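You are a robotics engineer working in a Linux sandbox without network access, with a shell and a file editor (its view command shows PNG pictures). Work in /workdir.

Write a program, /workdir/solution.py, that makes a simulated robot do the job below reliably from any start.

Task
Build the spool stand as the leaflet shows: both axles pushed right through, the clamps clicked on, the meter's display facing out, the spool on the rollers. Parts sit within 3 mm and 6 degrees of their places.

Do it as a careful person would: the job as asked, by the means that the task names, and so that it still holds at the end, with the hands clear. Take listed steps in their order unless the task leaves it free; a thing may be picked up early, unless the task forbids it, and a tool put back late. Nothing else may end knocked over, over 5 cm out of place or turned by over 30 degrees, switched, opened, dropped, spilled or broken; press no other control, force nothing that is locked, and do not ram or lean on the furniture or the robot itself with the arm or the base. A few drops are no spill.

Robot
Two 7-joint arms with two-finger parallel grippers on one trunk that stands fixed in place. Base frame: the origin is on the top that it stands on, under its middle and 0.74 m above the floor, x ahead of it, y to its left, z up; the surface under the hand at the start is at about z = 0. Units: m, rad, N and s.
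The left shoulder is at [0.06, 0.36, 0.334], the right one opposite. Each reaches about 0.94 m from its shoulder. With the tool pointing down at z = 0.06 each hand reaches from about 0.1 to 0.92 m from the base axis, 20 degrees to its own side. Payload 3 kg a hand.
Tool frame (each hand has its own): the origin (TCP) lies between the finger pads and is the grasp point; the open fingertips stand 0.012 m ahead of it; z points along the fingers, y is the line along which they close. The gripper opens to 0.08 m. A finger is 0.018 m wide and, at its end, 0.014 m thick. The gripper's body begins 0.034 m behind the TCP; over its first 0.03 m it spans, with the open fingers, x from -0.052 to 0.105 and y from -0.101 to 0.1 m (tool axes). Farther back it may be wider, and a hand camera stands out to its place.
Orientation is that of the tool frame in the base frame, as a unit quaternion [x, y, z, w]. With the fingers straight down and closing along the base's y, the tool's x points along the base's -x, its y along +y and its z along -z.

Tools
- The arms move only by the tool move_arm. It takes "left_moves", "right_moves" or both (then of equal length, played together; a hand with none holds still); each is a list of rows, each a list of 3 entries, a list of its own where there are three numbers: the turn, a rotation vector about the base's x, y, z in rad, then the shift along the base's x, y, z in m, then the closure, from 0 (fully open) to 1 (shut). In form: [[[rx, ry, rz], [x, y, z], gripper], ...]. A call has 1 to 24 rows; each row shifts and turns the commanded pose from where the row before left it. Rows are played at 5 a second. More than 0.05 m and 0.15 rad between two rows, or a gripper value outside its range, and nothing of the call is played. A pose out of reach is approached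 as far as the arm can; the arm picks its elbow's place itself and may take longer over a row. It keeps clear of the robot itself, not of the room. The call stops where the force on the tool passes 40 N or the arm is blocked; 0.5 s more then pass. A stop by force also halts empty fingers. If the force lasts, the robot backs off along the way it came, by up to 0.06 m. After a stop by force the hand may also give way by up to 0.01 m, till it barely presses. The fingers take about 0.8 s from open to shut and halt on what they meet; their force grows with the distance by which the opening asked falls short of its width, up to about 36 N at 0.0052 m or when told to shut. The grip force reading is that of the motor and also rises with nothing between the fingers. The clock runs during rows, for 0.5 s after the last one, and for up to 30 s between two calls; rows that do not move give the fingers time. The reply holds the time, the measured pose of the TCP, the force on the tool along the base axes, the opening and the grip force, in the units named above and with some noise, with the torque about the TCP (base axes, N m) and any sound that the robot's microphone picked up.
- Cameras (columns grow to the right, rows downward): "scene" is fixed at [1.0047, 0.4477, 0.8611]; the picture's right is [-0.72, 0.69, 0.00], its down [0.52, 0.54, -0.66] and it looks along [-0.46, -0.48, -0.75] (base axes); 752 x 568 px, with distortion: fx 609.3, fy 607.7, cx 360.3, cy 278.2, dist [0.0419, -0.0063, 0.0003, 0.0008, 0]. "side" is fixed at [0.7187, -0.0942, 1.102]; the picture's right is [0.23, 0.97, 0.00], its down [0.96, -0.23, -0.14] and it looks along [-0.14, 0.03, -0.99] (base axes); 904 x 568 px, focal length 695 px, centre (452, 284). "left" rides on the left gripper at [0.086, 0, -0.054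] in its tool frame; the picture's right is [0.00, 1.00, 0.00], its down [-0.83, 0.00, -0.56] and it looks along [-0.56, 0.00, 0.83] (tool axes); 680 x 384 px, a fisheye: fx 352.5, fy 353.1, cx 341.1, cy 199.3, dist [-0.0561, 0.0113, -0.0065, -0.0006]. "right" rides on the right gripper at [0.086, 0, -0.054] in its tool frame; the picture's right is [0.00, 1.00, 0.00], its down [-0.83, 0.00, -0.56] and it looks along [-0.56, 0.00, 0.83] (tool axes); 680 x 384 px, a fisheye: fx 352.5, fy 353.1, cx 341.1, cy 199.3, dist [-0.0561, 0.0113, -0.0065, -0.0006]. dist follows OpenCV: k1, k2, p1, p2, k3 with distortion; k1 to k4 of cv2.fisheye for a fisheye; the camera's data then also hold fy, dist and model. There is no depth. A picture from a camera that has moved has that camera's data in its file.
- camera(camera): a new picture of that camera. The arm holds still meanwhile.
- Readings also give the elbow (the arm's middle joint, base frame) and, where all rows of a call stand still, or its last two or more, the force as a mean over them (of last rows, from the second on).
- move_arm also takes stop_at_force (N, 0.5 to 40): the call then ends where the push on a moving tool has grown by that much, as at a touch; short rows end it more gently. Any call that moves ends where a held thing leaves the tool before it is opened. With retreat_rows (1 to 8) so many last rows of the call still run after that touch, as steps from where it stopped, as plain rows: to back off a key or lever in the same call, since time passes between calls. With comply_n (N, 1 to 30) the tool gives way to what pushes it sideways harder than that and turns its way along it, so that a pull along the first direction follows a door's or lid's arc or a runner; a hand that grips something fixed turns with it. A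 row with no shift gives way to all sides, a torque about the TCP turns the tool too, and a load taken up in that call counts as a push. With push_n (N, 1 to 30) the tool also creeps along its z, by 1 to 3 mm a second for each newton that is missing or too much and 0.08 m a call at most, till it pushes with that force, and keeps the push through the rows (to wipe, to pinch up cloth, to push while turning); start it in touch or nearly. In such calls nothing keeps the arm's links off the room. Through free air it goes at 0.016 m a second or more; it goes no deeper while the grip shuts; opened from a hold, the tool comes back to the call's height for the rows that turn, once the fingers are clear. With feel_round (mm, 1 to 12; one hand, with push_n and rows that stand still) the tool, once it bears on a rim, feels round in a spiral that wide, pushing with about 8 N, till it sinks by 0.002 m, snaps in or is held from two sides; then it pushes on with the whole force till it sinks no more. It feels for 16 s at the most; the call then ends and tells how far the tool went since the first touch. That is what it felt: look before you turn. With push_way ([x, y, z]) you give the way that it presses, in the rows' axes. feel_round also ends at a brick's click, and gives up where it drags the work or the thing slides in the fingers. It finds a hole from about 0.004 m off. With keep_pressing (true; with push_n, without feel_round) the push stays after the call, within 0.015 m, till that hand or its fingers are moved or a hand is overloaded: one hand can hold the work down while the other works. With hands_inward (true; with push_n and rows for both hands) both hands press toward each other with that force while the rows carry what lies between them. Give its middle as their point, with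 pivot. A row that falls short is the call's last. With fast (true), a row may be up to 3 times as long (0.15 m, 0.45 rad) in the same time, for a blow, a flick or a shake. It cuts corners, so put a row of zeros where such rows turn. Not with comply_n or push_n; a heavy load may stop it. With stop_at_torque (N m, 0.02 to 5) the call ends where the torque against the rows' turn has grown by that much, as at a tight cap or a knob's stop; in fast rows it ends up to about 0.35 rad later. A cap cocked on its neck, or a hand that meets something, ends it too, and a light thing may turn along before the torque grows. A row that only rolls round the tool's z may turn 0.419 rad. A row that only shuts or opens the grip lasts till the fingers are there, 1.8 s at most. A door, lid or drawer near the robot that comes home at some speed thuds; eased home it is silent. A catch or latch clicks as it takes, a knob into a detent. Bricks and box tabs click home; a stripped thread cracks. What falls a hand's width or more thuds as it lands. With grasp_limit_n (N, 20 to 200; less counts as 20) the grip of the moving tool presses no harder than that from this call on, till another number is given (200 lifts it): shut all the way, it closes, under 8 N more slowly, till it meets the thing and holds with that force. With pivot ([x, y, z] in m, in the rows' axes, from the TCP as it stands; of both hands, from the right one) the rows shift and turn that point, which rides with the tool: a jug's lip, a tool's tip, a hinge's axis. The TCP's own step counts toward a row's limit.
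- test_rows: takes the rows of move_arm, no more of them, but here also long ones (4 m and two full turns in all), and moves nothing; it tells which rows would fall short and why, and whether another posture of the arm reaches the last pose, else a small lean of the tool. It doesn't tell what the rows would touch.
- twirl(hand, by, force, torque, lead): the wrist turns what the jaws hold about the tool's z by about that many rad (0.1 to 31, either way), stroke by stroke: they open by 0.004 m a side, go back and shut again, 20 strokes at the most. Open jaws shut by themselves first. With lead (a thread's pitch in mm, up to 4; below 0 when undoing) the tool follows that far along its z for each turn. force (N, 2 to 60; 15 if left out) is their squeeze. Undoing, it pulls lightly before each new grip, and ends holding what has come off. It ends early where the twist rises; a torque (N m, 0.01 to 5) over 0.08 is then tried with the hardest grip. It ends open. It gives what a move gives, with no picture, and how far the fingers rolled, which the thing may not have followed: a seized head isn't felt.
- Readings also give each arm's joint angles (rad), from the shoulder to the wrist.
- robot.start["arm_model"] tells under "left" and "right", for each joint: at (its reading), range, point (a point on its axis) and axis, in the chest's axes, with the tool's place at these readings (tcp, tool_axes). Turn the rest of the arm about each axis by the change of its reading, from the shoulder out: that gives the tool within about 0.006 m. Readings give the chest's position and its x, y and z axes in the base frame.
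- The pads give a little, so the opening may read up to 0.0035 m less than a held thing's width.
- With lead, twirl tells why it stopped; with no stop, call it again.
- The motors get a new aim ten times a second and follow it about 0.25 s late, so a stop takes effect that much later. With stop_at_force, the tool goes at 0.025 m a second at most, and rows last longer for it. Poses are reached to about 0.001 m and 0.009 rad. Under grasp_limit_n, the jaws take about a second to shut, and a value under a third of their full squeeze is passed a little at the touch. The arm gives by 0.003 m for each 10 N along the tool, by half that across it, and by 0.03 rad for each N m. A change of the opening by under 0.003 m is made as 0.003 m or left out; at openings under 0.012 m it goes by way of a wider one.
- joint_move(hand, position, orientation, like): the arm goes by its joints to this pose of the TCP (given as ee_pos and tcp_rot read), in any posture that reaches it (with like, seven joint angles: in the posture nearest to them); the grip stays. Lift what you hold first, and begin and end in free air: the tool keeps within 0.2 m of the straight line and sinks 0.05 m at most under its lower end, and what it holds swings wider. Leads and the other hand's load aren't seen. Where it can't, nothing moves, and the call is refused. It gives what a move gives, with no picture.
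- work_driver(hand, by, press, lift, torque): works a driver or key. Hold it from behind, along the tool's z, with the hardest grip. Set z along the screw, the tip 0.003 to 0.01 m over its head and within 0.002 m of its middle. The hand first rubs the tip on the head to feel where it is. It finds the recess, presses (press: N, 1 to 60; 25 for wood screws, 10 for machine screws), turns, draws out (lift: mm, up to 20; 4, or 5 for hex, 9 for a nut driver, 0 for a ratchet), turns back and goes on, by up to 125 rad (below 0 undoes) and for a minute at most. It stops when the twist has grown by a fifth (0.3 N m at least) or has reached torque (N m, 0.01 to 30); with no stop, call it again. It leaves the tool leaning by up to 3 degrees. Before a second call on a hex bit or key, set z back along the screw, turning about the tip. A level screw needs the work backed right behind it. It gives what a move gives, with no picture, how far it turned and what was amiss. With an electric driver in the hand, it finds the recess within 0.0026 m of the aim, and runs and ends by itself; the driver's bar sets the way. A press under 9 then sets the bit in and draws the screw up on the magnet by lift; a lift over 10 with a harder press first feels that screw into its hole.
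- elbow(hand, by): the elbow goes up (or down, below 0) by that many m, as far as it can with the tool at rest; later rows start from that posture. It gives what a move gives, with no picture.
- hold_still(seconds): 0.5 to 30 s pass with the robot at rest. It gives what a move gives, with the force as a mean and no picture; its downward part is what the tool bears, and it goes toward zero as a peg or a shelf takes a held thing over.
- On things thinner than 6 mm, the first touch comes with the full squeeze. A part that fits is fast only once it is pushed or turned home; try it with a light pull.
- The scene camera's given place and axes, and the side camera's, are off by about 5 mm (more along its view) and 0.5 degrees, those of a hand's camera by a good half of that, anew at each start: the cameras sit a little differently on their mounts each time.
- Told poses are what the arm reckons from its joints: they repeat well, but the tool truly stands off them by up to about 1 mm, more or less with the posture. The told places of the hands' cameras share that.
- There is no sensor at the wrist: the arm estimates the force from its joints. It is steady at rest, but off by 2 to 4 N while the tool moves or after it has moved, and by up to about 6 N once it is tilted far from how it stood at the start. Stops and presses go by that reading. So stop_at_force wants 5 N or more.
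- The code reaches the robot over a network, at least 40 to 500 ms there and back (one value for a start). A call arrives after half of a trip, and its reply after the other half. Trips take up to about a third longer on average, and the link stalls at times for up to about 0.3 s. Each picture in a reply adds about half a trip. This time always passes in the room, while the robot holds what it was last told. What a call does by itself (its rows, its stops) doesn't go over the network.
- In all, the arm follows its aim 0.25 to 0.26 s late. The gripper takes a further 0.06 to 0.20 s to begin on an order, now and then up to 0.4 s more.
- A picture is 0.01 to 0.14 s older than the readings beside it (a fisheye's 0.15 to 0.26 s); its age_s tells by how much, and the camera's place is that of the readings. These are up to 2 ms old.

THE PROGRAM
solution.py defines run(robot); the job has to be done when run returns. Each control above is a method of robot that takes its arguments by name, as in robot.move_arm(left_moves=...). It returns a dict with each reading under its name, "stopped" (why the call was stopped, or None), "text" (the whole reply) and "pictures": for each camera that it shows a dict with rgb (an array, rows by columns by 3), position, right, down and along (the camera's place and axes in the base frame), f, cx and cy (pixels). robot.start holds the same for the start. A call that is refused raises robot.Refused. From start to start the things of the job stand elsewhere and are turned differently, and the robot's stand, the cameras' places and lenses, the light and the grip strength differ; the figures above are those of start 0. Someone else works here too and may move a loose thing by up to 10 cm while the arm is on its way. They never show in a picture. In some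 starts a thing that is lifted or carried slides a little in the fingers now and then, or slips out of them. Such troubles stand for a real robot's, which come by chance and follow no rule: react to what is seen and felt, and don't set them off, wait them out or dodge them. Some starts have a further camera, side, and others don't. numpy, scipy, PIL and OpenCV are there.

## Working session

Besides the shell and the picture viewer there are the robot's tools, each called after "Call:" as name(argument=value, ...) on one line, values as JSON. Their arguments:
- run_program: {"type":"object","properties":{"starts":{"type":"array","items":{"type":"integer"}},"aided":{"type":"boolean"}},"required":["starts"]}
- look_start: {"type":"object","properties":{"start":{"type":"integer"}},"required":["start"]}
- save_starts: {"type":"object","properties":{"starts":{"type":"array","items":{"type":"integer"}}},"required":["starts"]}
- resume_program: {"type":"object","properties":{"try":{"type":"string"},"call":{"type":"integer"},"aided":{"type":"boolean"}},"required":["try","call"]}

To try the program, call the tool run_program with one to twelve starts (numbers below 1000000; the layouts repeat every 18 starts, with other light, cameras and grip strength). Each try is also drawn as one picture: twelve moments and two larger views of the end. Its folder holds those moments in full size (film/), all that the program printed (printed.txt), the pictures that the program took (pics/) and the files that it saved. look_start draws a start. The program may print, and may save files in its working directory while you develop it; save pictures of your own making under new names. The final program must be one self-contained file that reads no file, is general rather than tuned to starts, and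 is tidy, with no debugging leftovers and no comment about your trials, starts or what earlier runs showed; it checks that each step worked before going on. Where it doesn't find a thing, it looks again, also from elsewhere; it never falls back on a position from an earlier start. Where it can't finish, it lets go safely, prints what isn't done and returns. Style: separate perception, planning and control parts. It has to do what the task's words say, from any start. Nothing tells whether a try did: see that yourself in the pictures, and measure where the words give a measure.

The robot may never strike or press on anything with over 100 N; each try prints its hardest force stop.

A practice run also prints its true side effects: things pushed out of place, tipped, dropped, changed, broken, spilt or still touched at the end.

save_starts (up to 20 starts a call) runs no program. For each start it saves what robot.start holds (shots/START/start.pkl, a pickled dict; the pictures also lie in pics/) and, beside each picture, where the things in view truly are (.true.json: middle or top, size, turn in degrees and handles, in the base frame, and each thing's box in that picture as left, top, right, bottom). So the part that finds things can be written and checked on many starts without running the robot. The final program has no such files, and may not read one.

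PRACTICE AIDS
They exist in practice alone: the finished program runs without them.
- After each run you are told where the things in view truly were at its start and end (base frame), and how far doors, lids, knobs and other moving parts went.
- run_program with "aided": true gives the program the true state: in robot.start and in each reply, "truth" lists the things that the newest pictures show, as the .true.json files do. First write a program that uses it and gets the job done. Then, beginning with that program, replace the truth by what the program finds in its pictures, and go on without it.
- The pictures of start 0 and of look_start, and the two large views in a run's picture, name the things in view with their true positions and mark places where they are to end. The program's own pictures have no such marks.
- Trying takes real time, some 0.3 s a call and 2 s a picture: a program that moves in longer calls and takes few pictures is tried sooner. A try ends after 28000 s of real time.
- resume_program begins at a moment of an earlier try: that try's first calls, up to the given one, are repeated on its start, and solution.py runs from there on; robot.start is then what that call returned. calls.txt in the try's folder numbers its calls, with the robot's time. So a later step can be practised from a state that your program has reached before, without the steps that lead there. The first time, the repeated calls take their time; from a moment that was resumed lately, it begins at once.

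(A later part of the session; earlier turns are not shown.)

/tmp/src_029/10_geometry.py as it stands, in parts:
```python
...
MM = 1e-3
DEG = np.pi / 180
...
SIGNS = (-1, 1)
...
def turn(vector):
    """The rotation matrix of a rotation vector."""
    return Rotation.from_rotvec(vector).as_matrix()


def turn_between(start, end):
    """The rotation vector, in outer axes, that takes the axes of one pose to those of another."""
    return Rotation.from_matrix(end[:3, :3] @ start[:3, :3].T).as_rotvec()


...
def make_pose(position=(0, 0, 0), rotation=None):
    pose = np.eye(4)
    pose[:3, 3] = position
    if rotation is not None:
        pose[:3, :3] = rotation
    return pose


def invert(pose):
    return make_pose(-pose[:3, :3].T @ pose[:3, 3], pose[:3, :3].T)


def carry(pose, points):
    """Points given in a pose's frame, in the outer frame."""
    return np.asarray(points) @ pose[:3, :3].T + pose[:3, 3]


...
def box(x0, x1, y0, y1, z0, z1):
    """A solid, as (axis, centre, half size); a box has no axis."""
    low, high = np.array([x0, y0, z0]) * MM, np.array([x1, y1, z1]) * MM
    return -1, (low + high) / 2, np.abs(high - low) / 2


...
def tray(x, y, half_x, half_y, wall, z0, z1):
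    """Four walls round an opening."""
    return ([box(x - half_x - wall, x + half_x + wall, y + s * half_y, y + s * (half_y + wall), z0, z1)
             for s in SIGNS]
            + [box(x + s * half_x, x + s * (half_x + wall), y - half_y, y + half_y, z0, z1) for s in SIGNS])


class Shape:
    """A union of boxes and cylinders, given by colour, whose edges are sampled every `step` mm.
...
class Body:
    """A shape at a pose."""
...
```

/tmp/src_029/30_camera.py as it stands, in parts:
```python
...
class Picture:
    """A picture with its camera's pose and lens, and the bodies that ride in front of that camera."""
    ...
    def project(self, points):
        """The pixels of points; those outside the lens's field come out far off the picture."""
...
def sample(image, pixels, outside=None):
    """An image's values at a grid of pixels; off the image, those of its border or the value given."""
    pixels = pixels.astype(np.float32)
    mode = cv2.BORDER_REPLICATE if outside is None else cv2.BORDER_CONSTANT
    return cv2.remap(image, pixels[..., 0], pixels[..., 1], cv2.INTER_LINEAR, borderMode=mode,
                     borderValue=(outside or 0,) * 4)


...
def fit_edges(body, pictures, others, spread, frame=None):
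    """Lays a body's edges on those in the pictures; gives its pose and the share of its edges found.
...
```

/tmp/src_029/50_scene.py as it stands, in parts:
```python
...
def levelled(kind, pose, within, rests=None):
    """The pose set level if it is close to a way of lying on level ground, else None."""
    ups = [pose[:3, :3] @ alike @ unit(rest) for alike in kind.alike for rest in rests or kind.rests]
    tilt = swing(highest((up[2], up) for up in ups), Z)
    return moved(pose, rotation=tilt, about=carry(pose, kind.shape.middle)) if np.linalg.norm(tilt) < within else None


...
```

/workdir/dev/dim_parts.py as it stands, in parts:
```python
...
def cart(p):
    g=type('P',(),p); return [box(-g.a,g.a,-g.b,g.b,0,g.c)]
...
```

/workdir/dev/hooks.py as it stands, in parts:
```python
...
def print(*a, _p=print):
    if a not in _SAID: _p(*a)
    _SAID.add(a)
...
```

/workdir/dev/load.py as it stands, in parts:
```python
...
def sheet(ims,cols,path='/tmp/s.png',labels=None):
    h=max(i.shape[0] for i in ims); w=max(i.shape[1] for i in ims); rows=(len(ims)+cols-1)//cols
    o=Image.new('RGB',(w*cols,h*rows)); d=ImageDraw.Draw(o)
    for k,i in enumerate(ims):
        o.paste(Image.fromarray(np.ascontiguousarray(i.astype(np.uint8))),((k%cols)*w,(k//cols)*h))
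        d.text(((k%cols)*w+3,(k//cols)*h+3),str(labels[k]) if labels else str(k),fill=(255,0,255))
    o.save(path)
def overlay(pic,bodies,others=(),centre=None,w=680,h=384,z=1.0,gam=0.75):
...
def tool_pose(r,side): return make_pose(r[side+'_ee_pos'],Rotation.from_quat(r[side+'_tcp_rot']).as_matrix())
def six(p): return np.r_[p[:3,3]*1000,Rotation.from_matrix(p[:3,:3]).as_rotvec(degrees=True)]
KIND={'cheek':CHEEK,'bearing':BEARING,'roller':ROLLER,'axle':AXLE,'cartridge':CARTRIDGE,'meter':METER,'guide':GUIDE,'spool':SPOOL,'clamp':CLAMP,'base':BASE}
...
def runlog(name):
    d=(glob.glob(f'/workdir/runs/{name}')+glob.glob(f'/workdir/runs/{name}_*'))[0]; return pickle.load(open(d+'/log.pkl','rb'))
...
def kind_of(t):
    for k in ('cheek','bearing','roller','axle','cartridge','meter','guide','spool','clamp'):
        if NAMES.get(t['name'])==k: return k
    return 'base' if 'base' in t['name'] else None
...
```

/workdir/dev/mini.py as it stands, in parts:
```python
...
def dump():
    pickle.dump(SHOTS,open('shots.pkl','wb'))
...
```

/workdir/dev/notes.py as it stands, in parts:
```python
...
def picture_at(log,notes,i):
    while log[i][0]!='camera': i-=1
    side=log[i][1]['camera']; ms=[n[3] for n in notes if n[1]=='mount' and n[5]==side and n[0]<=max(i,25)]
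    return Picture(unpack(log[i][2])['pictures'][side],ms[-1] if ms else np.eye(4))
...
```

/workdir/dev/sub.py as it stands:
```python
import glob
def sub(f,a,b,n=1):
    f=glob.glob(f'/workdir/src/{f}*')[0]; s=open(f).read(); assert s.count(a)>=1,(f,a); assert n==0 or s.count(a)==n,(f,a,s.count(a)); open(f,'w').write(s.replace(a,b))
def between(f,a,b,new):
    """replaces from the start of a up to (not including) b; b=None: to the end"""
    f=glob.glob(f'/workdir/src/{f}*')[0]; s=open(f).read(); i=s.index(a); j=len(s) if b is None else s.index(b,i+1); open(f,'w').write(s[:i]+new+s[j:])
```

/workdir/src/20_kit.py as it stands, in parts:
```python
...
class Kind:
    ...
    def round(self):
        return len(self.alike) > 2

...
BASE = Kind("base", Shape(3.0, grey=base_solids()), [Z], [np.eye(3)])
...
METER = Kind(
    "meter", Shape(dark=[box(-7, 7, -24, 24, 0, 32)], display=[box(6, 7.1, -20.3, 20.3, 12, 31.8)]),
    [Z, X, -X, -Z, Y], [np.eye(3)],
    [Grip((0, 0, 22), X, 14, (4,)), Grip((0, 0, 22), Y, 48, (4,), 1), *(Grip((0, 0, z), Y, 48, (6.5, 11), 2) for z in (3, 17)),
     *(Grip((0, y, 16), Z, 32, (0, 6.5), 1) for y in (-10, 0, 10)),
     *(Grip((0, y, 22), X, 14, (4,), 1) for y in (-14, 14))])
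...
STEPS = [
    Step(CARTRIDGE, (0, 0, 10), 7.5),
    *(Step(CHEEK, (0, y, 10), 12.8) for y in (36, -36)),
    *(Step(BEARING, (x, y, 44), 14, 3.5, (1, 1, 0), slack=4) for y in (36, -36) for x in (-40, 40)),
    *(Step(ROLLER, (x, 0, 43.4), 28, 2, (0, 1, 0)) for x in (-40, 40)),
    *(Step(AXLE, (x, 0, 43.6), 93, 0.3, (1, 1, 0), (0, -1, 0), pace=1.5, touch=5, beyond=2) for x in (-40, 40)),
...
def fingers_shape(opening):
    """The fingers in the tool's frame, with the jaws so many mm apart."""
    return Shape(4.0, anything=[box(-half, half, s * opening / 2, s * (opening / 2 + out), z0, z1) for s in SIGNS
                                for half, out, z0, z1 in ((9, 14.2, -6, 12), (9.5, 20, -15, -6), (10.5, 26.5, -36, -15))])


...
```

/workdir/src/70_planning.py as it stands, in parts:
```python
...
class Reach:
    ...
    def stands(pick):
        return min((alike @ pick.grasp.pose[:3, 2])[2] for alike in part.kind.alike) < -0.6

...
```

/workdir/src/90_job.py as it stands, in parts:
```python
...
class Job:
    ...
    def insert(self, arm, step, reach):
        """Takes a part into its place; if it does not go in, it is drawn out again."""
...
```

View /tmp/s.png

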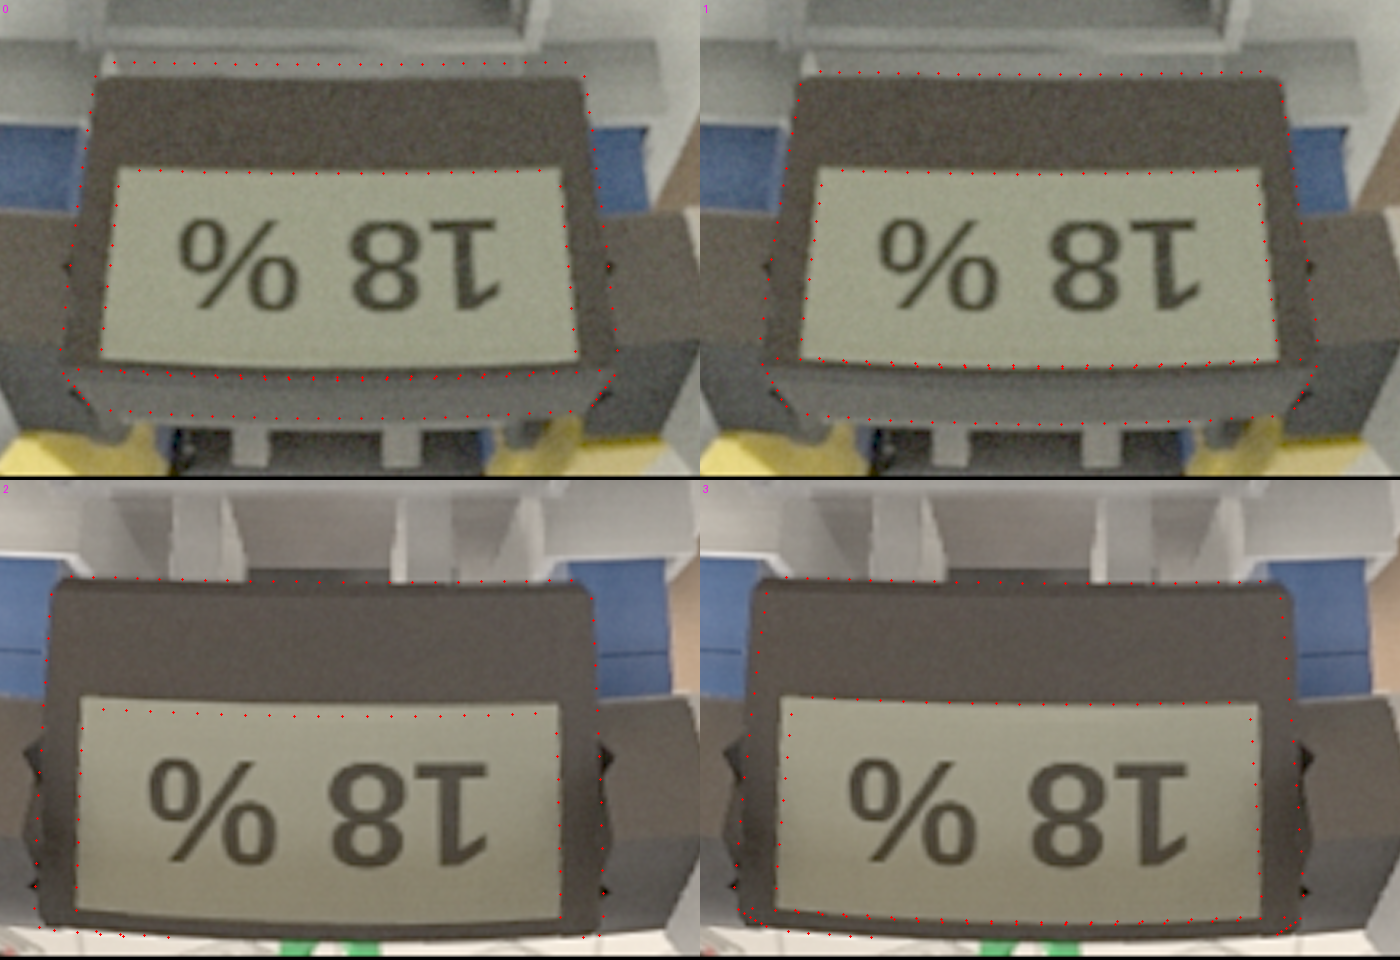

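```bash
cd /workdir; cat > /tmp/cal.py <<'E'
import sys; sys.path.insert(0,'/workdir/dev')
from load import *
from notes import picture_at
import os
D=[]
for run in sorted(glob.glob('runs/02[4569]_*')):
    run=os.path.basename(run); log,notes=runlog(run); seen=set()
    for n in notes:
        if n[1]=='held' and n[2]=='meter' and n[0] not in seen and isinstance(n[5],np.ndarray):
            i=n[0]; seen.add(i); side=log[i][1]['camera']
            r=next(log[j][2] for j in range(i,0,-1) if log[j][0]!='camera'); tool=tool_pose(r,side)
            T=[t for t in (log[i][2].get('truth') or []) if kind_of(t)=='meter']
            if not T or r[side+'_grip_width']<0.04: continue
            pic=picture_at(log,notes,i); pic.screens=[Body(fingers_shape(47),tool)]
            if n[5][:3,0]@(pic.eye-n[5][:3,3])<0 or n[5][2,2]<0.9: continue
            D.append((run,i,pic,tool,n[5],T[0]))
print(len(D)); print(D[0][5])
pickle.dump([(a,b,dict(c.__dict__,screens=[]),d,e,f) for a,b,c,d,e,f in D],open('/tmp/meters.pkl','wb'))
for d in D: print(d[0],d[1],d[5].get('tilt',d[5].get('tilt_deg')),np.round(six(d[4])[3:],1),np.round(six(invert(d[4])@d[3]),1))
E
OMP_NUM_THREADS=1 python /tmp/cal.py
```

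```text
12
{'name': 'humidity meter', 'centre': [0.581, -0.011, 0.055], 'size': [0.048, 0.014, 0.032], 'yaw': 90.0, 'tilt': 2, 'foot_top_z': [0.038, 0.071]}
026_start20 357 2 [-0.2 -0.1  0.5] [ -0.6   0.   25.3 180.   -0.4   0.3]
026_start23 390 0 [ 0.1 -0.3 -0.4] [  0.8   0.3  26.3 178.5   0.2 -23. ]
026_start23 392 7 [ 0.2  0.  -0.4] [   0.1   -0.6   24.5 -179.5   -0.4   12. ]
026_start23 395 7 [ 0.2  0.1 -0.3] [   0.6   -0.6   24.9 -179.5   -0.2   12. ]
026_start29 355 0 [-0.1  0.1 -0.1] [ -0.1   0.   26.1 180.   -0.   -0.2]
026_start29 361 1 [ 0.  -0.1 -0. ] [ -1.1   0.7  25.5 179.8  -0.1   0.6]
029_start41 354 0 [ 0.4  0.1 -0.3] [  0.2  -0.1  26.  178.4   0.  -22.9]
029_start41 356 7 [ 0.4 -0.1 -0.2] [ -1.8  -0.8  25.7 179.5   0.2 -12.3]
029_start41 364 7 [ 0.3 -0.3 -0.2] [ -2.3  -0.9  25.4 179.5   0.3 -12.4]
029_start44 371 0 [-0.1 -0.2  0.2] [ -0.6   0.2  26.3 180.   -0.7   0. ]
029_start46 482 4 [ 0.   0.  -0.4] [  2.2   0.   24.4 174.   -0.  -46.3]
029_start46 507 4 [ 0.1 -0.1 -0.3] [   1.6    0.2   23.9 -173.7   -0.5   46.2]
```

```bash
cd /workdir; cat > /tmp/cal2.py <<'E'
import sys; sys.path.insert(0,'/workdir/dev')
from load import *
D=[]
for a,b,c,tool,pose,t in pickle.load(open('/tmp/meters.pkl','rb')):
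    p=Picture.__new__(Picture); p.__dict__.update(c); p.screens=[Body(fingers_shape(47),tool)]; D.append((a,b,p,tool,pose,t))
# profile along the face's centre line: where steps are, in the face's z (mm), for the t0 pictures
for a,b,p,tool,pose,t in D:
    if t['tilt']>1: continue
    zs=np.arange(-4,36,0.05); out=[]
    for x in (7,):
        pts=np.stack([carry(pose,np.c_[np.full_like(zs,x),np.full_like(zs,y),zs]*MM) for y in (-17,-16,16,17)])
        v=sample(p.rgb,p.project(pts)).mean((0,2)); g=np.abs(gaussian_filter1d(v,4,order=1))
        pk=[k for k in range(1,len(g)-1) if g[k]>g[k-1] and g[k]>=g[k+1] and g[k]>0.25]
        ys=np.arange(-28,28,0.05)
        pts=np.stack([carry(pose,np.c_[np.full_like(ys,x),ys,np.full_like(ys,z)]*MM) for z in (13,14,29)])
        v=sample(p.rgb,p.project(pts)).mean((0,2)); g2=np.abs(gaussian_filter1d(v,4,order=1))
        pk2=[k for k in range(1,len(g2)-1) if g2[k]>g2[k-1] and g2[k]>=g2[k+1] and g2[k]>0.4]
        print(a,b,'z',np.round(zs[pk],1),'y',np.round(ys[pk2],1))
def test(shape):
    res=[]
    for a,b,p,tool,pose,t in D:
        q,f=fit_edges(Body(shape,pose),[p],[],(2,.4,2,.3,4,.5),tool); res.append((np.degrees(np.arccos(q[2,2])),f,t['tilt']))
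    return np.array(res)
for z0,z1,hw,x1,c in [(12,31.8,20.3,7.1,0),(11.2,31,20.3,7.1,0),(11.2,31,20.3,7.1,.3),(11,30.8,20,7.3,.3),(11,31,20,7.3,.4),(11.4,31,20,7.5,.3),(11,31,20,7.5,.3)]:
    r=test(Shape(dark=[box(-7+c,7-c,-24,24,c,32-c)],display=[box(6,x1,-hw,hw,z0,z1)]))
    print((z0,z1,hw,x1,c),np.round(r[:,0],0),'found %.2f rms %.1f'%(r[:,1].mean(),np.sqrt(((r[:,0]-r[:,2])**2).mean())))
print(r[:,2])
E
OMP_NUM_THREADS=1 python /tmp/cal2.py
```

```text
026_start23 390 z [-2.8 -0.7  0.5  2.8 13.1 32.3 33.1 34.2 35.5] y [-23.7 -19.5  21.3  24.6  25.3]
026_start29 355 z [-0.1  1.4 11.2 30.7 31.6 32.9] y [-24.7 -21.3  20.   23.4]
026_start29 361 z [-3.7 -0.9  4.9  6.1  7.2 11.2 30.6 31.6 32.9] y [-25.  -24.  -20.4  20.6  23.6]
029_start41 354 z [-3.8 -2.3  0.5 10.9 28.4 29.4 30.2 31.3 32.5 35.7] y [-23.5 -20.1  21.6  25.   26.1]
029_start44 371 z [-1.9  1.6 10.7 17.8 29.9] y [-20.9  20.5]
(12, 31.8, 20.3, 7.1, 0) [2. 7. 0. 1. 4. 3. 9. 0. 0. 5. 0. 1.] found 0.84 rms 5.5
(11.2, 31, 20.3, 7.1, 0) [0. 4. 1. 1. 2. 1. 6. 3. 3. 3. 1. 0.] found 0.85 rms 3.9
(11.2, 31, 20.3, 7.1, 0.3) [2. 4. 3. 3. 3. 2. 4. 3. 2. 4. 2. 2.] found 0.86 rms 3.4
(11, 30.8, 20, 7.3, 0.3) [2. 4. 3. 0. 3. 2. 5. 3. 3. 7. 2. 2.] found 0.84 rms 4.1
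(11, 31, 20, 7.3, 0.4) [2. 4. 3. 0. 3. 3. 4. 2. 2. 4. 4. 4.] found 0.83 rms 3.8
(11.4, 31, 20, 7.5, 0.3) [2. 4. 3. 1. 3. 2. 5. 3. 2. 7. 1. 0.] found 0.86 rms 4.3
(11, 31, 20, 7.5, 0.3) [2. 4. 3. 0. 3. 3. 5. 3. 3. 4. 3. 3.] found 0.82 rms 3.7
[2. 0. 7. 7. 0. 1. 0. 7. 7. 0. 4. 4.]
```

```bash
cd /workdir; cat > /tmp/cal3.py <<'E'
import sys; sys.path.insert(0,'/workdir/dev')
from load import *
from scipy.optimize import least_squares
D=[]; G={}
for a,b,c,tool,pose,t in pickle.load(open('/tmp/meters.pkl','rb')):
    p=Picture.__new__(Picture); p.__dict__.update(c); p.screens=[Body(fingers_shape(47),tool)]
    G.setdefault(a,invert(tool)@pose)
    if t['tilt']!=2: D.append((a,b,p,tool,tool@G[a],t))
# measure: pixel of steps along lines in the image
def steps(p,P,lo):
    px=p.project(P); v=sample(p.rgb,px).mean((0,2)); g=np.abs(gaussian_filter1d(v,3,order=1))
    return [(k,g[k],px[:,k].mean(0)) for k in range(1,len(g)-1) if g[k]>g[k-1] and g[k]>=g[k+1] and g[k]>lo]
for a,b,p,tool,pose,t in D:
    zs=np.arange(-4,42,0.05)
    P=np.stack([carry(pose,np.c_[np.full_like(zs,7),np.full_like(zs,y),zs]*MM) for y in (-17,-16,16,17)])
    eye=carry(invert(pose),p.eye)*1000
    print(a[-2:],b,'t',t['tilt'],'eye',np.round(eye),'z',' '.join('%.1f(%.1f)'%(zs[k],g) for k,g,_ in steps(p,P,0.3)))
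    ys=np.arange(-28,28,0.05)
    for z in (4,13,29):
        P=np.stack([carry(pose,np.c_[np.full_like(ys,7),ys,np.full_like(ys,z+d)]*MM) for d in (-.5,0,.5)])
        print('       z',z,' '.join('%.1f(%.1f)'%(ys[k],g) for k,g,_ in steps(p,P,0.9) if abs(ys[k])>18),end='')
    print()
E
OMP_NUM_THREADS=1 python /tmp/cal3.py
```

```text
23 390 t 0 eye [98.  2. 60.] z -2.8(1.1) -0.7(2.3) 0.5(1.7) 2.7(2.0) 12.1(0.3) 13.1(4.3) 32.3(4.4) 33.0(0.9) 34.2(0.9) 35.5(0.3) 36.2(0.3) 37.2(0.3) 38.3(0.4) 40.6(1.2)
       z 4 -23.1(2.1) 24.7(1.5)       z 13 -19.6(1.8) 21.3(2.2) 24.7(0.9)       z 29 -23.8(1.5) -19.5(3.6) 21.3(4.2) 25.6(0.9)
23 392 t 7 eye [97.  2. 60.] z -1.0(0.3) 0.9(1.0) 2.8(2.0) 13.1(4.3) 18.4(0.3) 32.1(4.0) 33.1(1.0) 34.1(0.6) 37.0(0.4) 37.8(1.1) 38.9(0.4) 40.7(0.5) 41.5(0.4)
       z 4 -22.8(1.6)       z 13 -19.4(2.0) 21.2(1.9)       z 29 -23.6(1.5) -19.3(3.2) 21.3(3.8)
23 395 t 7 eye [97.  2. 60.] z -3.4(0.9) -1.4(2.6) 6.4(2.1) 7.9(2.0) 13.3(3.9) 30.7(0.4) 32.3(3.9) 33.2(1.1) 34.1(0.6) 37.6(1.0)
       z 4 -26.5(1.1)       z 13 -22.3(2.1) 21.6(1.1)       z 29 -23.2(1.3) -18.7(3.2) 21.7(3.9)
29 355 t 0 eye [86. -2. 83.] z -0.2(1.7) 1.4(2.4) 11.2(5.2) 30.7(5.0) 31.6(1.0) 32.9(0.8) 39.9(2.2) 41.7(0.3)
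       z 4 -24.7(4.2) 24.3(2.7)       z 13 -24.6(4.8) -21.2(5.1) 20.1(5.2) 23.4(2.8)       z 29 -25.1(2.1) -21.4(6.0) 19.8(5.8) 23.7(1.0)
29 361 t 1 eye [87. -2. 83.] z -3.9(0.5) -1.2(0.4) 4.6(0.4) 5.8(8.0) 6.9(0.5) 9.8(0.3) 10.9(4.7) 30.5(5.0) 31.4(1.2) 32.7(1.3) 39.5(1.8)
       z 4        z 13 -26.0(2.6) -24.7(1.6) -21.2(4.7) 20.4(4.9)       z 29 -25.1(1.9) -21.3(6.3) 20.1(5.5) 23.2(1.4)
41 354 t 0 eye [102.  -1.  58.] z -3.8(0.4) -3.0(0.5) -2.3(0.7) 0.4(1.9) 11.0(3.6) 28.4(0.3) 29.4(0.4) 30.2(4.9) 31.2(1.0) 32.5(0.7) 35.8(0.7) 37.2(0.3) 38.2(0.8)
       z 4 -23.4(3.7) 24.9(1.9)       z 13 -23.3(0.9) -20.0(4.1) 21.6(3.8) 25.0(1.3)       z 29 -20.2(3.9) 21.5(4.0) 25.0(1.1)
41 356 t 7 eye [102.  -1.  59.] z -2.1(1.0) -1.5(0.5) 0.1(1.6) 1.1(0.6) 11.1(3.9) 29.6(0.5) 30.4(5.1) 31.4(1.1) 32.4(0.4) 35.6(0.5) 36.2(0.9) 37.4(0.3) 39.2(0.7)
       z 4 -23.4(2.7) 25.1(1.2)       z 13 -19.9(4.5) 21.7(4.1)       z 29 -23.6(1.0) -20.0(4.3) 21.6(4.6) 25.1(1.3)
41 364 t 7 eye [102.  -0.  58.] z -2.0(0.3) 2.0(3.0) 3.7(7.4) 4.8(0.3) 10.8(3.4) 16.9(0.3) 29.3(0.5) 30.1(5.2) 31.1(1.2) 32.0(0.6) 35.4(1.1)
       z 4 -25.0(1.8) 25.0(1.3) 26.3(1.7)       z 13 -24.0(1.7) -23.5(1.8) -19.9(3.7) 21.7(3.7)       z 29 -20.0(4.1) 21.5(4.4) 25.1(1.0)
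44 371 t 0 eye [87. -1. 80.] z -1.9(0.4) 1.7(0.6) 10.8(2.4) 17.8(0.3) 29.9(2.4) 38.8(1.1)
       z 4        z 13 -20.8(3.0) 20.6(2.7)       z 29 -20.9(2.6) 20.4(2.5) 24.2(1.0)
46 482 t 4 eye [103.  -3.  26.] z -3.7(0.4) -1.7(0.4) 0.4(3.3) 1.7(0.7) 11.4(4.2) 30.6(2.6) 32.3(11.0) 33.4(1.2)
       z 4 -24.6(1.6) 24.0(2.5)       z 13 -20.8(4.7) 20.4(5.6)       z 29 -24.7(1.1) -20.5(3.8) 20.3(3.1) 24.4(1.1)
46 507 t 4 eye [103.  -3.  27.] z -1.2(0.3) 0.5(3.3) 1.7(0.7) 11.4(4.2) 30.8(2.8) 32.4(12.0) 33.3(2.4)
       z 4 -24.6(1.1) 24.1(2.5)       z 13 -20.8(4.7) 20.5(5.5)       z 29 -24.7(1.0) -20.5(3.8) 20.4(3.0) 24.5(1.1)
```

```bash
cd /workdir; cat > /tmp/cal2.py <<'E'
import sys; sys.path.insert(0,'/workdir/dev')
from load import *
D=[]
for a,b,c,tool,pose,t in pickle.load(open('/tmp/meters.pkl','rb')):
    p=Picture.__new__(Picture); p.__dict__.update(c); p.screens=[Body(fingers_shape(47),tool)]; D.append((a,b,p,tool,pose,t))
def test(shape,name,sw=4):
    res=[]
    for a,b,p,tool,pose,t in D:
        q,f=fit_edges(Body(shape,pose),[p],[],(2,.4,2,.3,sw,.5),tool); res.append((np.degrees(np.arcsin(q[2,0])),f,t['tilt']))
    r=np.array(res); print(name,np.round(r[:,0],0),'found %.2f rms %.1f'%(r[:,1].mean(),np.sqrt(((abs(r[:,0])-r[:,2])**2).mean()))); return r
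disp=[box(6,7.1,-20.4,20.4,11,30.3)]
r=test(METER.shape,'old      ')
for c in (0,.3,.45,.6): test(Shape(dark=[box(-7+c,7-c,-24+c/2,24-c/2,c,32-c)],display=disp),'shrunk %.2f'%c)
for c in (.8,1): 
    test(Shape(dark=[box(-7,7,-24+c,24-c,c,32-c),box(-7+c,7-c,-24,24,c,32-c),box(-7+c,7-c,-24+c,24-c,0,32)],display=disp),'union3 %.1f '%c)
    test(Shape(dark=[box(-7+c,7-c,-24,24,0,32)],display=disp),'thin %.1f   '%c)
    test(Shape(dark=[box(-7+c*.7,7-c*.7,-24,24,c*.3,32-c*.3)],display=disp),'mixed %.1f  '%c)
print(r[:,2])
E
OMP_NUM_THREADS=1 python /tmp/cal2.py
```

```text
old       [-2. -7. -0.  1. -4. -3. -9.  0. -0. -5. -0.  1.] found 0.84 rms 5.6
shrunk 0.00 [ 2. -3.  4.  4.  1.  3. -3.  6.  6. -1.  0.  2.] found 0.83 rms 2.2
shrunk 0.30 [-0. -2.  5. -1. -2.  3. -2.  5. -3. -1.  4.  5.] found 0.81 rms 2.6
shrunk 0.45 [-0. -2.  5.  1. -2.  3. -2.  4. -3. -2.  6.  6.] found 0.79 rms 2.9
shrunk 0.60 [-0.  0.  5.  2.  1.  2. -2.  3.  1. -2.  9. 10.] found 0.81 rms 3.6
union3 0.8  [-3. -1.  6. -0. -1. -0. -2.  6. -1. -6. 10. 10.] found 0.71 rms 4.1
thin 0.8    [ 0. -1.  6.  1. -1.  0. -2.  6. -4. -2.  3.  4.] found 0.86 rms 2.3
mixed 0.8   [ 0. -1.  6.  0. -1.  1. -1.  5. -4. -2.  4.  4.] found 0.83 rms 2.4
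union3 1.0  [-1. -1.  7. -3. -1. -0. -1.  7. -1. -4.  3.  4.] found 0.71 rms 2.5
thin 1.0    [ 1. -1.  6.  5. -1. -0. -1.  6.  5. -3.  3.  5.] found 0.86 rms 1.5
mixed 1.0   [ 0. -1.  6.  0. -1.  0. -1.  5. -4. -2.  4.  5.] found 0.82 rms 2.5
[2. 0. 7. 7. 0. 1. 0. 7. 7. 0. 4. 4.]
```

```bash
cd /workdir; sed -i '/^r=test/,$d' /tmp/cal2.py; cat >> /tmp/cal2.py <<'E'
for x0,x1 in ((-6,6),(-6.5,6),(-7,6),(-6.5,6.2),(-7,5.8),(-6.5,5.8)):
  for sw in (1.5,4):
    r=test(Shape(dark=[box(x0,x1,-24,24,0,32)],display=[box(5.5,7,-20.4,20.4,11,30.3)]),'%.1f %.1f %.1f'%(x0,x1,sw),sw)
print(r[:,2])
E
OMP_NUM_THREADS=1 python /tmp/cal2.py; grep -n "METER" src/*.py | cut -c1-150
```

```text
-6.0 6.0 1.5 [ 0. -1.  6. -0. -1. -0. -1.  5. -4. -2.  2.  2.] found 0.85 rms 2.6
-6.0 6.0 4.0 [ 0. -1.  6.  1. -1. -0. -1.  6. -5. -2.  3.  4.] found 0.86 rms 2.2
-6.5 6.0 1.5 [ 1. -1.  6.  1. -1.  0. -2.  6.  0. -2.  2.  2.] found 0.84 rms 2.9
-6.5 6.0 4.0 [ 1. -1.  6.  1. -1.  0. -2.  7. -4. -2.  3.  4.] found 0.86 rms 2.2
-7.0 6.0 1.5 [ 1. -0.  6.  1. -0.  1. -2.  6.  1.  0.  2.  2.] found 0.84 rms 2.8
-7.0 6.0 4.0 [ 1. -1.  7.  1. -0.  1. -2.  7.  1.  0.  3.  4.] found 0.84 rms 2.6
-6.5 6.2 1.5 [ 0. -1.  6.  1. -1.  0. -2.  6.  0. -0.  1.  2.] found 0.84 rms 3.0
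-6.5 6.2 4.0 [ 0. -1.  6.  1. -1.  0. -3.  6. -4. -0.  3.  4.] found 0.85 rms 2.3
-7.0 5.8 1.5 [ 1. -0.  6.  1. -0.  1. -2.  6.  1. -1.  2.  2.] found 0.83 rms 2.6
-7.0 5.8 4.0 [ 1. -0.  7.  2. -0.  1. -2.  7.  1. -1.  3.  4.] found 0.84 rms 2.5
-6.5 5.8 1.5 [ 1. -1.  6.  1. -1.  0. -1.  5. -1. -2.  2.  2.] found 0.85 rms 2.7
-6.5 5.8 4.0 [ 1. -1.  7.  2. -1.  0. -1.  7.  1. -2.  3.  4.] found 0.85 rms 2.6
[2. 0. 7. 7. 0. 1. 0. 7. 7. 0. 4. 4.]
src/20_kit.py:111:METER = Kind(
src/20_kit.py:121:KINDS = (SPOOL, BASE, CHEEK, CLAMP, GUIDE, AXLE, CARTRIDGE, ROLLER, METER, BEARING)
src/20_kit.py:159:    Step(METER, (83, 0, 10), 8.5),
src/50_scene.py:71:    middle = METER.shape.middle * (0, 1, 1)
src/90_job.py:138:            view = view_pose(METER.shape.middle, 0.2, spin @ turn(swing(SIGHT, -side * X)))
src/90_job.py:185:        if part.kind is METER:
src/90_job.py:339:        elif step.kind is METER and not arm.load.display_seen:
```

```bash
cd /workdir; python - <<'E'
import sys; sys.path.insert(0,'/workdir/dev')
from sub import *
sub('20','Shape(dark=[box(-7, 7, -24, 24, 0, 32)], display=[box(6, 7.1, -20.3, 20.3, 12, 31.8)])','Shape(dark=[box(-7, 6, -24, 24, 0, 32)], display=[box(5.5, 7, -20.4, 20.4, 11, 30.3)])')
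E
cat > /tmp/v.py <<'E'
import sys; sys.path.insert(0,'/workdir/dev')
from load import *
from notes import picture_at
ims=[]
for run,i in (('029_start41',356),('029_start41',367)):
    log,notes=runlog(run); pic=picture_at(log,notes,i)
    ns=[n for n in notes if n[0]==i and n[1] in('stand',)]
    m=[Body(METER.shape,n[3]) for n in notes if n[0]==i and n[1] in('held','seated')]
    B=[Body(KIND[n[2]].shape,n[3]) for n in ns]
    ims.append(overlay(pic,B,m,z=4.2,w=1360,h=600,centre=(335,240 if i==356 else 215),gam=1))
sheet(ims,1)
E
OMP_NUM_THREADS=1 python /tmp/v.py
```

```text
(no output)
```

View /tmp/s.png

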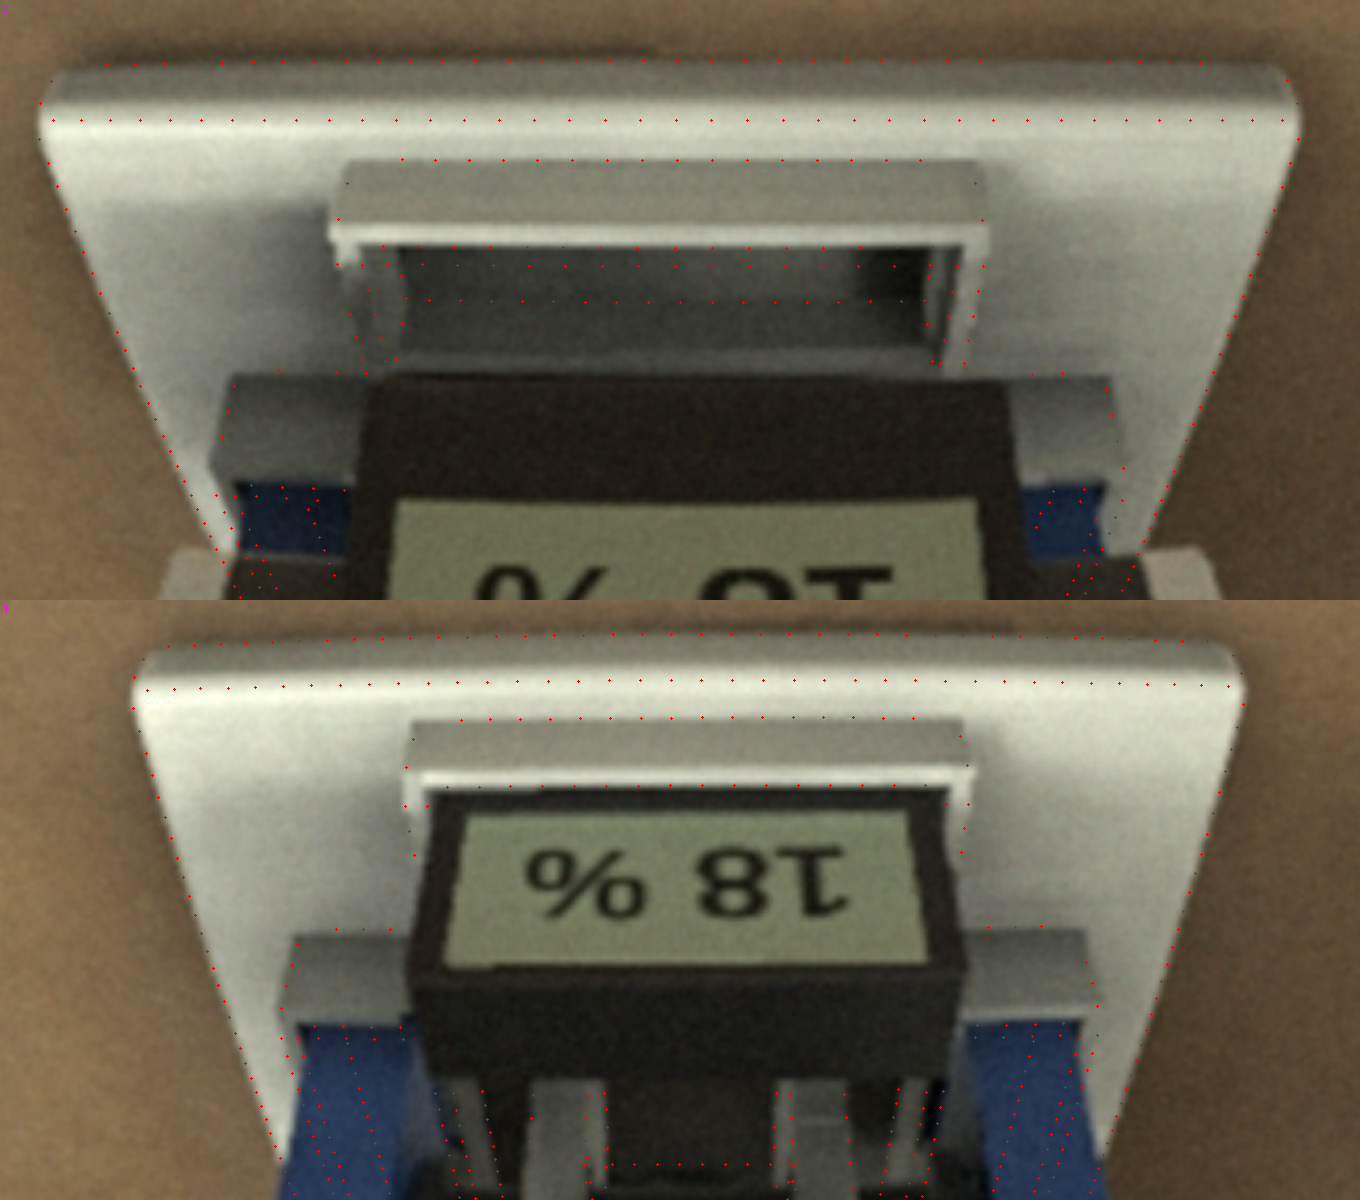

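```bash
cd /workdir; cat > dev/stand_set.py <<'E'
"""builds /tmp/stands.pkl: pictures of the stand with what hides it"""
import sys; sys.path.insert(0,'/workdir/dev')
from load import *
from notes import picture_at
import os
D=[]
for run in sorted(glob.glob('runs/029_*')+glob.glob('runs/026_*')):
    run=os.path.basename(run); log,notes=runlog(run)
    S=[n for n in notes if n[1]=='stand']; states=[n for n in notes if n[1]=='state']
    med=np.median([six(n[3]) for n in S],0); ref=make_pose((med[0]*MM,med[1]*MM,0.008),turn(med[5]*DEG*Z))
    for n in S:
        i=n[0]; side=log[i][1]['camera']; r=next(log[j][2] for j in range(i,0,-1) if log[j][0]!='camera'); tool=tool_pose(r,side)
        pic=picture_at(log,notes,i)
        prev=[s for s in states if s[0]<i]
        seated=[p[2] for p in prev[-1][5]['parts'] if p[2] is not None] if prev else []
        nxt=next(s for s in states if s[0]>=i)[4]
        held=[(m[2],m[3]) for m in notes if m[0]==i and m[1] in('held','seated')][-1:]
        D.append(dict(run=run,i=i,side=side,pic=dict(pic.__dict__,rgb=pic.rgb.astype(np.uint8)),tool=tool,width=round(r[side+'_grip_width']*1000),ref=ref,fit=n[3],seated=seated,held=held,step=nxt,
                      hover=any(m[0]==i and m[1]=='held' for m in notes) and not any(m[0]==i and m[1]=='misfit' for m in notes)))
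pickle.dump(D,open('/tmp/stands.pkl','wb')); print(len(D),sum(d['hover'] for d in D))
E
cat > dev/stand_eval.py <<'E'
import sys; sys.path.insert(0,'/workdir/dev')
from load import *
D=[d for d in pickle.load(open('/tmp/stands.pkl','rb')) if d['hover']]
for d in D:
    p=Picture.__new__(Picture); p.__dict__.update(d['pic']); p.rgb=p.rgb.astype(np.float32); p.screens=[Body(fingers_shape(d['width']),d['tool'])]; d['pic']=p
    d['others']=[Body(STEPS[k].kind.shape,d['ref']@make_pose(np.array(STEPS[k].place)*MM)) for k in d['seated']]+[Body(KIND[k].shape,q) for k,q in d['held']]
def fits(shape,sub=1):
    R=[]
    for d in D[::sub]:
        q,f=fit_edges(Body(shape,d['ref']),[d['pic']],d['others'],(3,3,1.5,.2,.2,2)); q=levelled(BASE,q,np.pi)
        place=np.array(STEPS[d['step']].place)*MM; d['new']=q
        R.append([*(carry(invert(d['ref'])@q,place)-place)*1000,turn_between(d['ref'],q)[2]/DEG,f])
    return np.array(R)
def report(name,R,sub=1,steps=False):
    G=np.array([d['run']+d['side'] for d in D[::sub]]); E=R[:,:4].copy()
    for g in set(G): E[G==g]-=np.median(E[G==g],0)
    print(name,'found %.3f'%R[:,4].mean(),'rms',np.round(np.sqrt((E**2).mean(0)),2),'p95',np.round(np.percentile(abs(E),95,axis=0),1),'z %.2f'%R[:,2].mean(),flush=True)
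    if steps:
        K=np.array([STEPS[d['step']].kind.name for d in D[::sub]])
        for k in dict.fromkeys(K): print('   ',k,(K==k).sum(),'mean',np.round(E[K==k].mean(0),1),'sd',np.round(E[K==k].std(0),1),'found %.2f'%R[K==k,4].mean())
def base(px=98,py=58,p0=0,p1=8,foot=8,cart=(15.3,19.3,2,17.5),met=(83,8.15,25,2.2,18.5),gd=(-85,7.05,2.2,26.6),slot=(61.2,7.2,2,22.8),sad=(12.65,15.7,31.4,47,11,17)):
    s=[box(-px,px,-py,py,p0,p1),*tray(0,0,*cart[:3],foot,cart[3]),*tray(met[0],0,*met[1:4],foot,met[4]),*tray(gd[0],0,gd[1],gd[1],gd[2],foot,gd[3])]
    a,b,seat,top,y0,y1=sad
    for side in SIGNS:
        s+=tray(0,side*36,*slot[:3],foot,slot[3])
        for x in (-40,40): s+=[box(x+x0,x+x1,side*y0,side*y1,foot,t) for x0,x1,t in ((-b,-a,top),(-a,a,seat),(a,b,top))]
    return Shape(3.0,grey=s)
E
export OMP_NUM_THREADS=1; python dev/stand_set.py; cat > /tmp/t.py <<'E'
from stand_eval import *
t=time.time()
report('old',fits(base()),steps=True); print(time.time()-t)
report('foot10 plate 9.4',fits(base(97.4,57.4,.6,9.4,10)),steps=True)
E
cd dev; PYTHONPATH=. python /tmp/t.py
```

```text
594 222Traceback (most recent call last):
  File "/tmp/t.py", line 1, in <module>
    from stand_eval import *
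  File "/workdir/dev/stand_eval.py", line 2, in <module>
    from load import *
  File "/workdir/dev/load.py", line 4, in <module>
    for _f in sorted(glob.glob('/workdir/src/*.py')): exec(compile(open(_f).read(),_f,'exec'),globals())
                                                      ~~~~^^^^^^^^^^^^^^^^^^^^^^^^^^^^^^^^^^^^^^^^^^^^^^
  File "/workdir/src/10_geometry.py", line 11, in <module>
    import cv2
ModuleNotFoundError: No module named 'cv2'
```

```bash
cd /workdir; export OMP_NUM_THREADS=1; sed -i '1i import sys; sys.path.insert(0,"/workdir/dev")' /tmp/t.py; python /tmp/t.py
```

```text
old found 0.782 rms [0.57 0.45 0.3  0.15] p95 [1.2 0.9 0.6 0.3] z 0.11
    cartridge 16 mean [-0. -0.  0. -0.] sd [0.3 0.1 0.2 0. ] found 0.77
    cheek 26 mean [-0.   0.  -0.1 -0. ] sd [0.2 0.3 0.2 0. ] found 0.79
    bearing 54 mean [ 0.3 -0.1 -0.1 -0. ] sd [0.5 0.3 0.2 0.1] found 0.77
    roller 36 mean [-0.2  0.3  0.2  0. ] sd [0.4 0.5 0.4 0.1] found 0.79
    axle 25 mean [-0.2 -0.1  0.1  0. ] sd [0.5 0.5 0.2 0. ] found 0.77
    clamp 24 mean [-0.1 -0.1 -0.  -0. ] sd [0.3 0.2 0.3 0.1] found 0.84
    guide 12 mean [ 0.3 -0.2 -0.3 -0. ] sd [0.6 0.7 0.2 0.1] found 0.73
    meter 19 mean [ 0.3  0.2  0.3 -0.1] sd [1.1 0.5 0.2 0.2] found 0.75
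    spool 10 mean [ 0.2  0.3 -0.   0.5] sd [0.7 0.6 0.2 0.3] found 0.84
10.584863185882568
foot10 plate 9.4 found 0.818 rms [0.44 0.41 0.28 0.14] p95 [1.  0.9 0.5 0.3] z 0.20
    cartridge 16 mean [ 0.1 -0.  -0.2 -0. ] sd [0.3 0.2 0.2 0. ] found 0.76
    cheek 26 mean [ 0.  0. -0. -0.] sd [0.2 0.4 0.2 0.1] found 0.84
    bearing 54 mean [ 0.1 -0.   0.  -0. ] sd [0.5 0.3 0.2 0.1] found 0.82
    roller 36 mean [-0.  -0.1 -0.1  0. ] sd [0.3 0.4 0.2 0.1] found 0.85
    axle 25 mean [-0.1 -0.1 -0.1  0. ] sd [0.5 0.5 0.2 0.1] found 0.81
    clamp 24 mean [-0.1 -0.1  0.2 -0. ] sd [0.3 0.3 0.2 0.1] found 0.86
    guide 12 mean [ 0.1 -0.1  0.  -0.1] sd [0.6 0.7 0.2 0.1] found 0.76
    meter 19 mean [ 0.2  0.1 -0.1 -0. ] sd [0.4 0.5 0.2 0.2] found 0.75
    spool 10 mean [0.2 0.2 0.6 0.4] sd [0.7 0.7 0.3 0.3] found 0.85
```

```bash
cd /workdir; export OMP_NUM_THREADS=1; cat > /tmp/t.py <<'E'
import sys; sys.path.insert(0,"/workdir/dev")
from stand_eval import *
from multiprocessing import Pool
P=dict(px=97.4,py=57.4,p0=.6,p1=9.4,foot=10,cx=15.3,cy=19.3,cw=2,ct=17.5,mx=8.15,my=25,mw=2.2,mt=18.5,gh=7.05,gw=2.2,gt=26.6,sx=61.2,sy=7.2,sw=2,st=22.8,a=12.65,b=15.7,seat=31.4,top=47,y0=11,y1=17)
def make(p): return base(p['px'],p['py'],p['p0'],p['p1'],p['foot'],(p['cx'],p['cy'],p['cw'],p['ct']),(83,p['mx'],p['my'],p['mw'],p['mt']),(-85,p['gh'],p['gw'],p['gt']),(p['sx'],p['sy'],p['sw'],p['st']),tuple(p[k] for k in('a','b','seat','top','y0','y1')))
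def score(p): return fits(make(p))[:,4].mean()
with Pool(2) as pool:
    best=score(P)
    for k in P:
        d=0.35; s=pool.map(score,[dict(P,**{k:P[k]+x}) for x in (-d,d)])
        c=s[0]+s[1]-2*best; x=np.clip(d*(s[0]-s[1])/(2*c),-1.5*d,1.5*d) if c<0 else d*np.sign(s[1]-s[0])
        print(k,P[k],'%+.4f %+.4f -> %+.2f'%(s[0]-best,s[1]-best,x),flush=True)
        if max(s)>best+0.0003: P[k]=round(P[k]+d*np.sign(s[1]-s[0]),2); best=max(s)
print(P); report('new',fits(make(P)),steps=True)
E
python /tmp/t.py
```

```text
px 97.4 -0.0009 -0.0003 -> +0.08
py 57.4 -0.0125 +0.0010 -> +0.20
p0 0.6 -0.0010 +0.0020 -> +0.35
p1 9.4 -0.0005 -0.0015 -> -0.08
foot 10 -0.0013 -0.0024 -> -0.05
cx 15.3 -0.0036 -0.0032 -> +0.01
cy 19.3 -0.0044 -0.0029 -> +0.04
cw 2 -0.0116 -0.0009 -> +0.15
ct 17.5 -0.0011 +0.0006 -> +0.52
mx 8.15 -0.0019 -0.0042 -> -0.07
my 25 -0.0045 -0.0005 -> +0.14
mw 2.2 -0.0075 -0.0012 -> +0.13
mt 18.5 -0.0012 -0.0008 -> +0.03
gh 7.05 -0.0022 -0.0157 -> -0.13
gw 2.2 -0.0037 -0.0099 -> -0.08
gt 26.6 -0.0004 +0.0004 -> +0.52
sx 61.2 -0.0045 -0.0020 -> +0.07
sy 7.2 -0.0193 -0.0183 -> +0.00
sw 2 -0.0186 -0.0149 -> +0.02
st 22.8 +0.0014 -0.0055 -> -0.30
a 12.65 -0.0022 -0.0025 -> -0.01
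b 15.7 -0.0066 -0.0080 -> -0.02
seat 31.4 -0.0005 +0.0011 -> +0.35
top 47 -0.0027 -0.0012 -> +0.07
y0 11 -0.0235 -0.0081 -> +0.09
y1 17 -0.0125 -0.0154 -> -0.02
{'px': 97.4, 'py': np.float64(57.75), 'p0': np.float64(0.95), 'p1': 9.4, 'foot': 10, 'cx': 15.3, 'cy': 19.3, 'cw': 2, 'ct': np.float64(17.85), 'mx': 8.15, 'my': 25, 'mw': 2.2, 'mt': 18.5, 'gh': 7.05, 'gw': 2.2, 'gt': np.float64(26.95), 'sx': 61.2, 'sy': 7.2, 'sw': 2, 'st': np.float64(22.45), 'a': 12.65, 'b': 15.7, 'seat': np.float64(31.75), 'top': 47, 'y0': 11, 'y1': 17}
new found 0.825 rms [0.47 0.41 0.23 0.17] p95 [1.  0.9 0.5 0.3] z -0.04
    cartridge 16 mean [ 0.1  0.  -0.1 -0. ] sd [0.3 0.1 0.1 0. ] found 0.77
    cheek 26 mean [ 0.  0.  0. -0.] sd [0.2 0.3 0.2 0. ] found 0.85
    bearing 54 mean [ 0.1 -0.   0.  -0. ] sd [0.5 0.3 0.2 0.1] found 0.83
    roller 36 mean [-0.1  0.1 -0.   0. ] sd [0.4 0.4 0.2 0.1] found 0.86
    axle 25 mean [-0.1 -0.1  0.   0. ] sd [0.5 0.5 0.2 0. ] found 0.82
    clamp 24 mean [-0.  -0.1  0.  -0. ] sd [0.3 0.2 0.2 0.1] found 0.87
    guide 12 mean [ 0.2 -0.2  0.1 -0. ] sd [0.6 0.6 0.2 0. ] found 0.76
    meter 19 mean [-0.2  0.1  0.1 -0.1] sd [0.6 0.5 0.3 0.1] found 0.76
    spool 10 mean [ 0.4  0.3 -0.1  0.6] sd [0.8 0.6 0.2 0.3] found 0.84
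```

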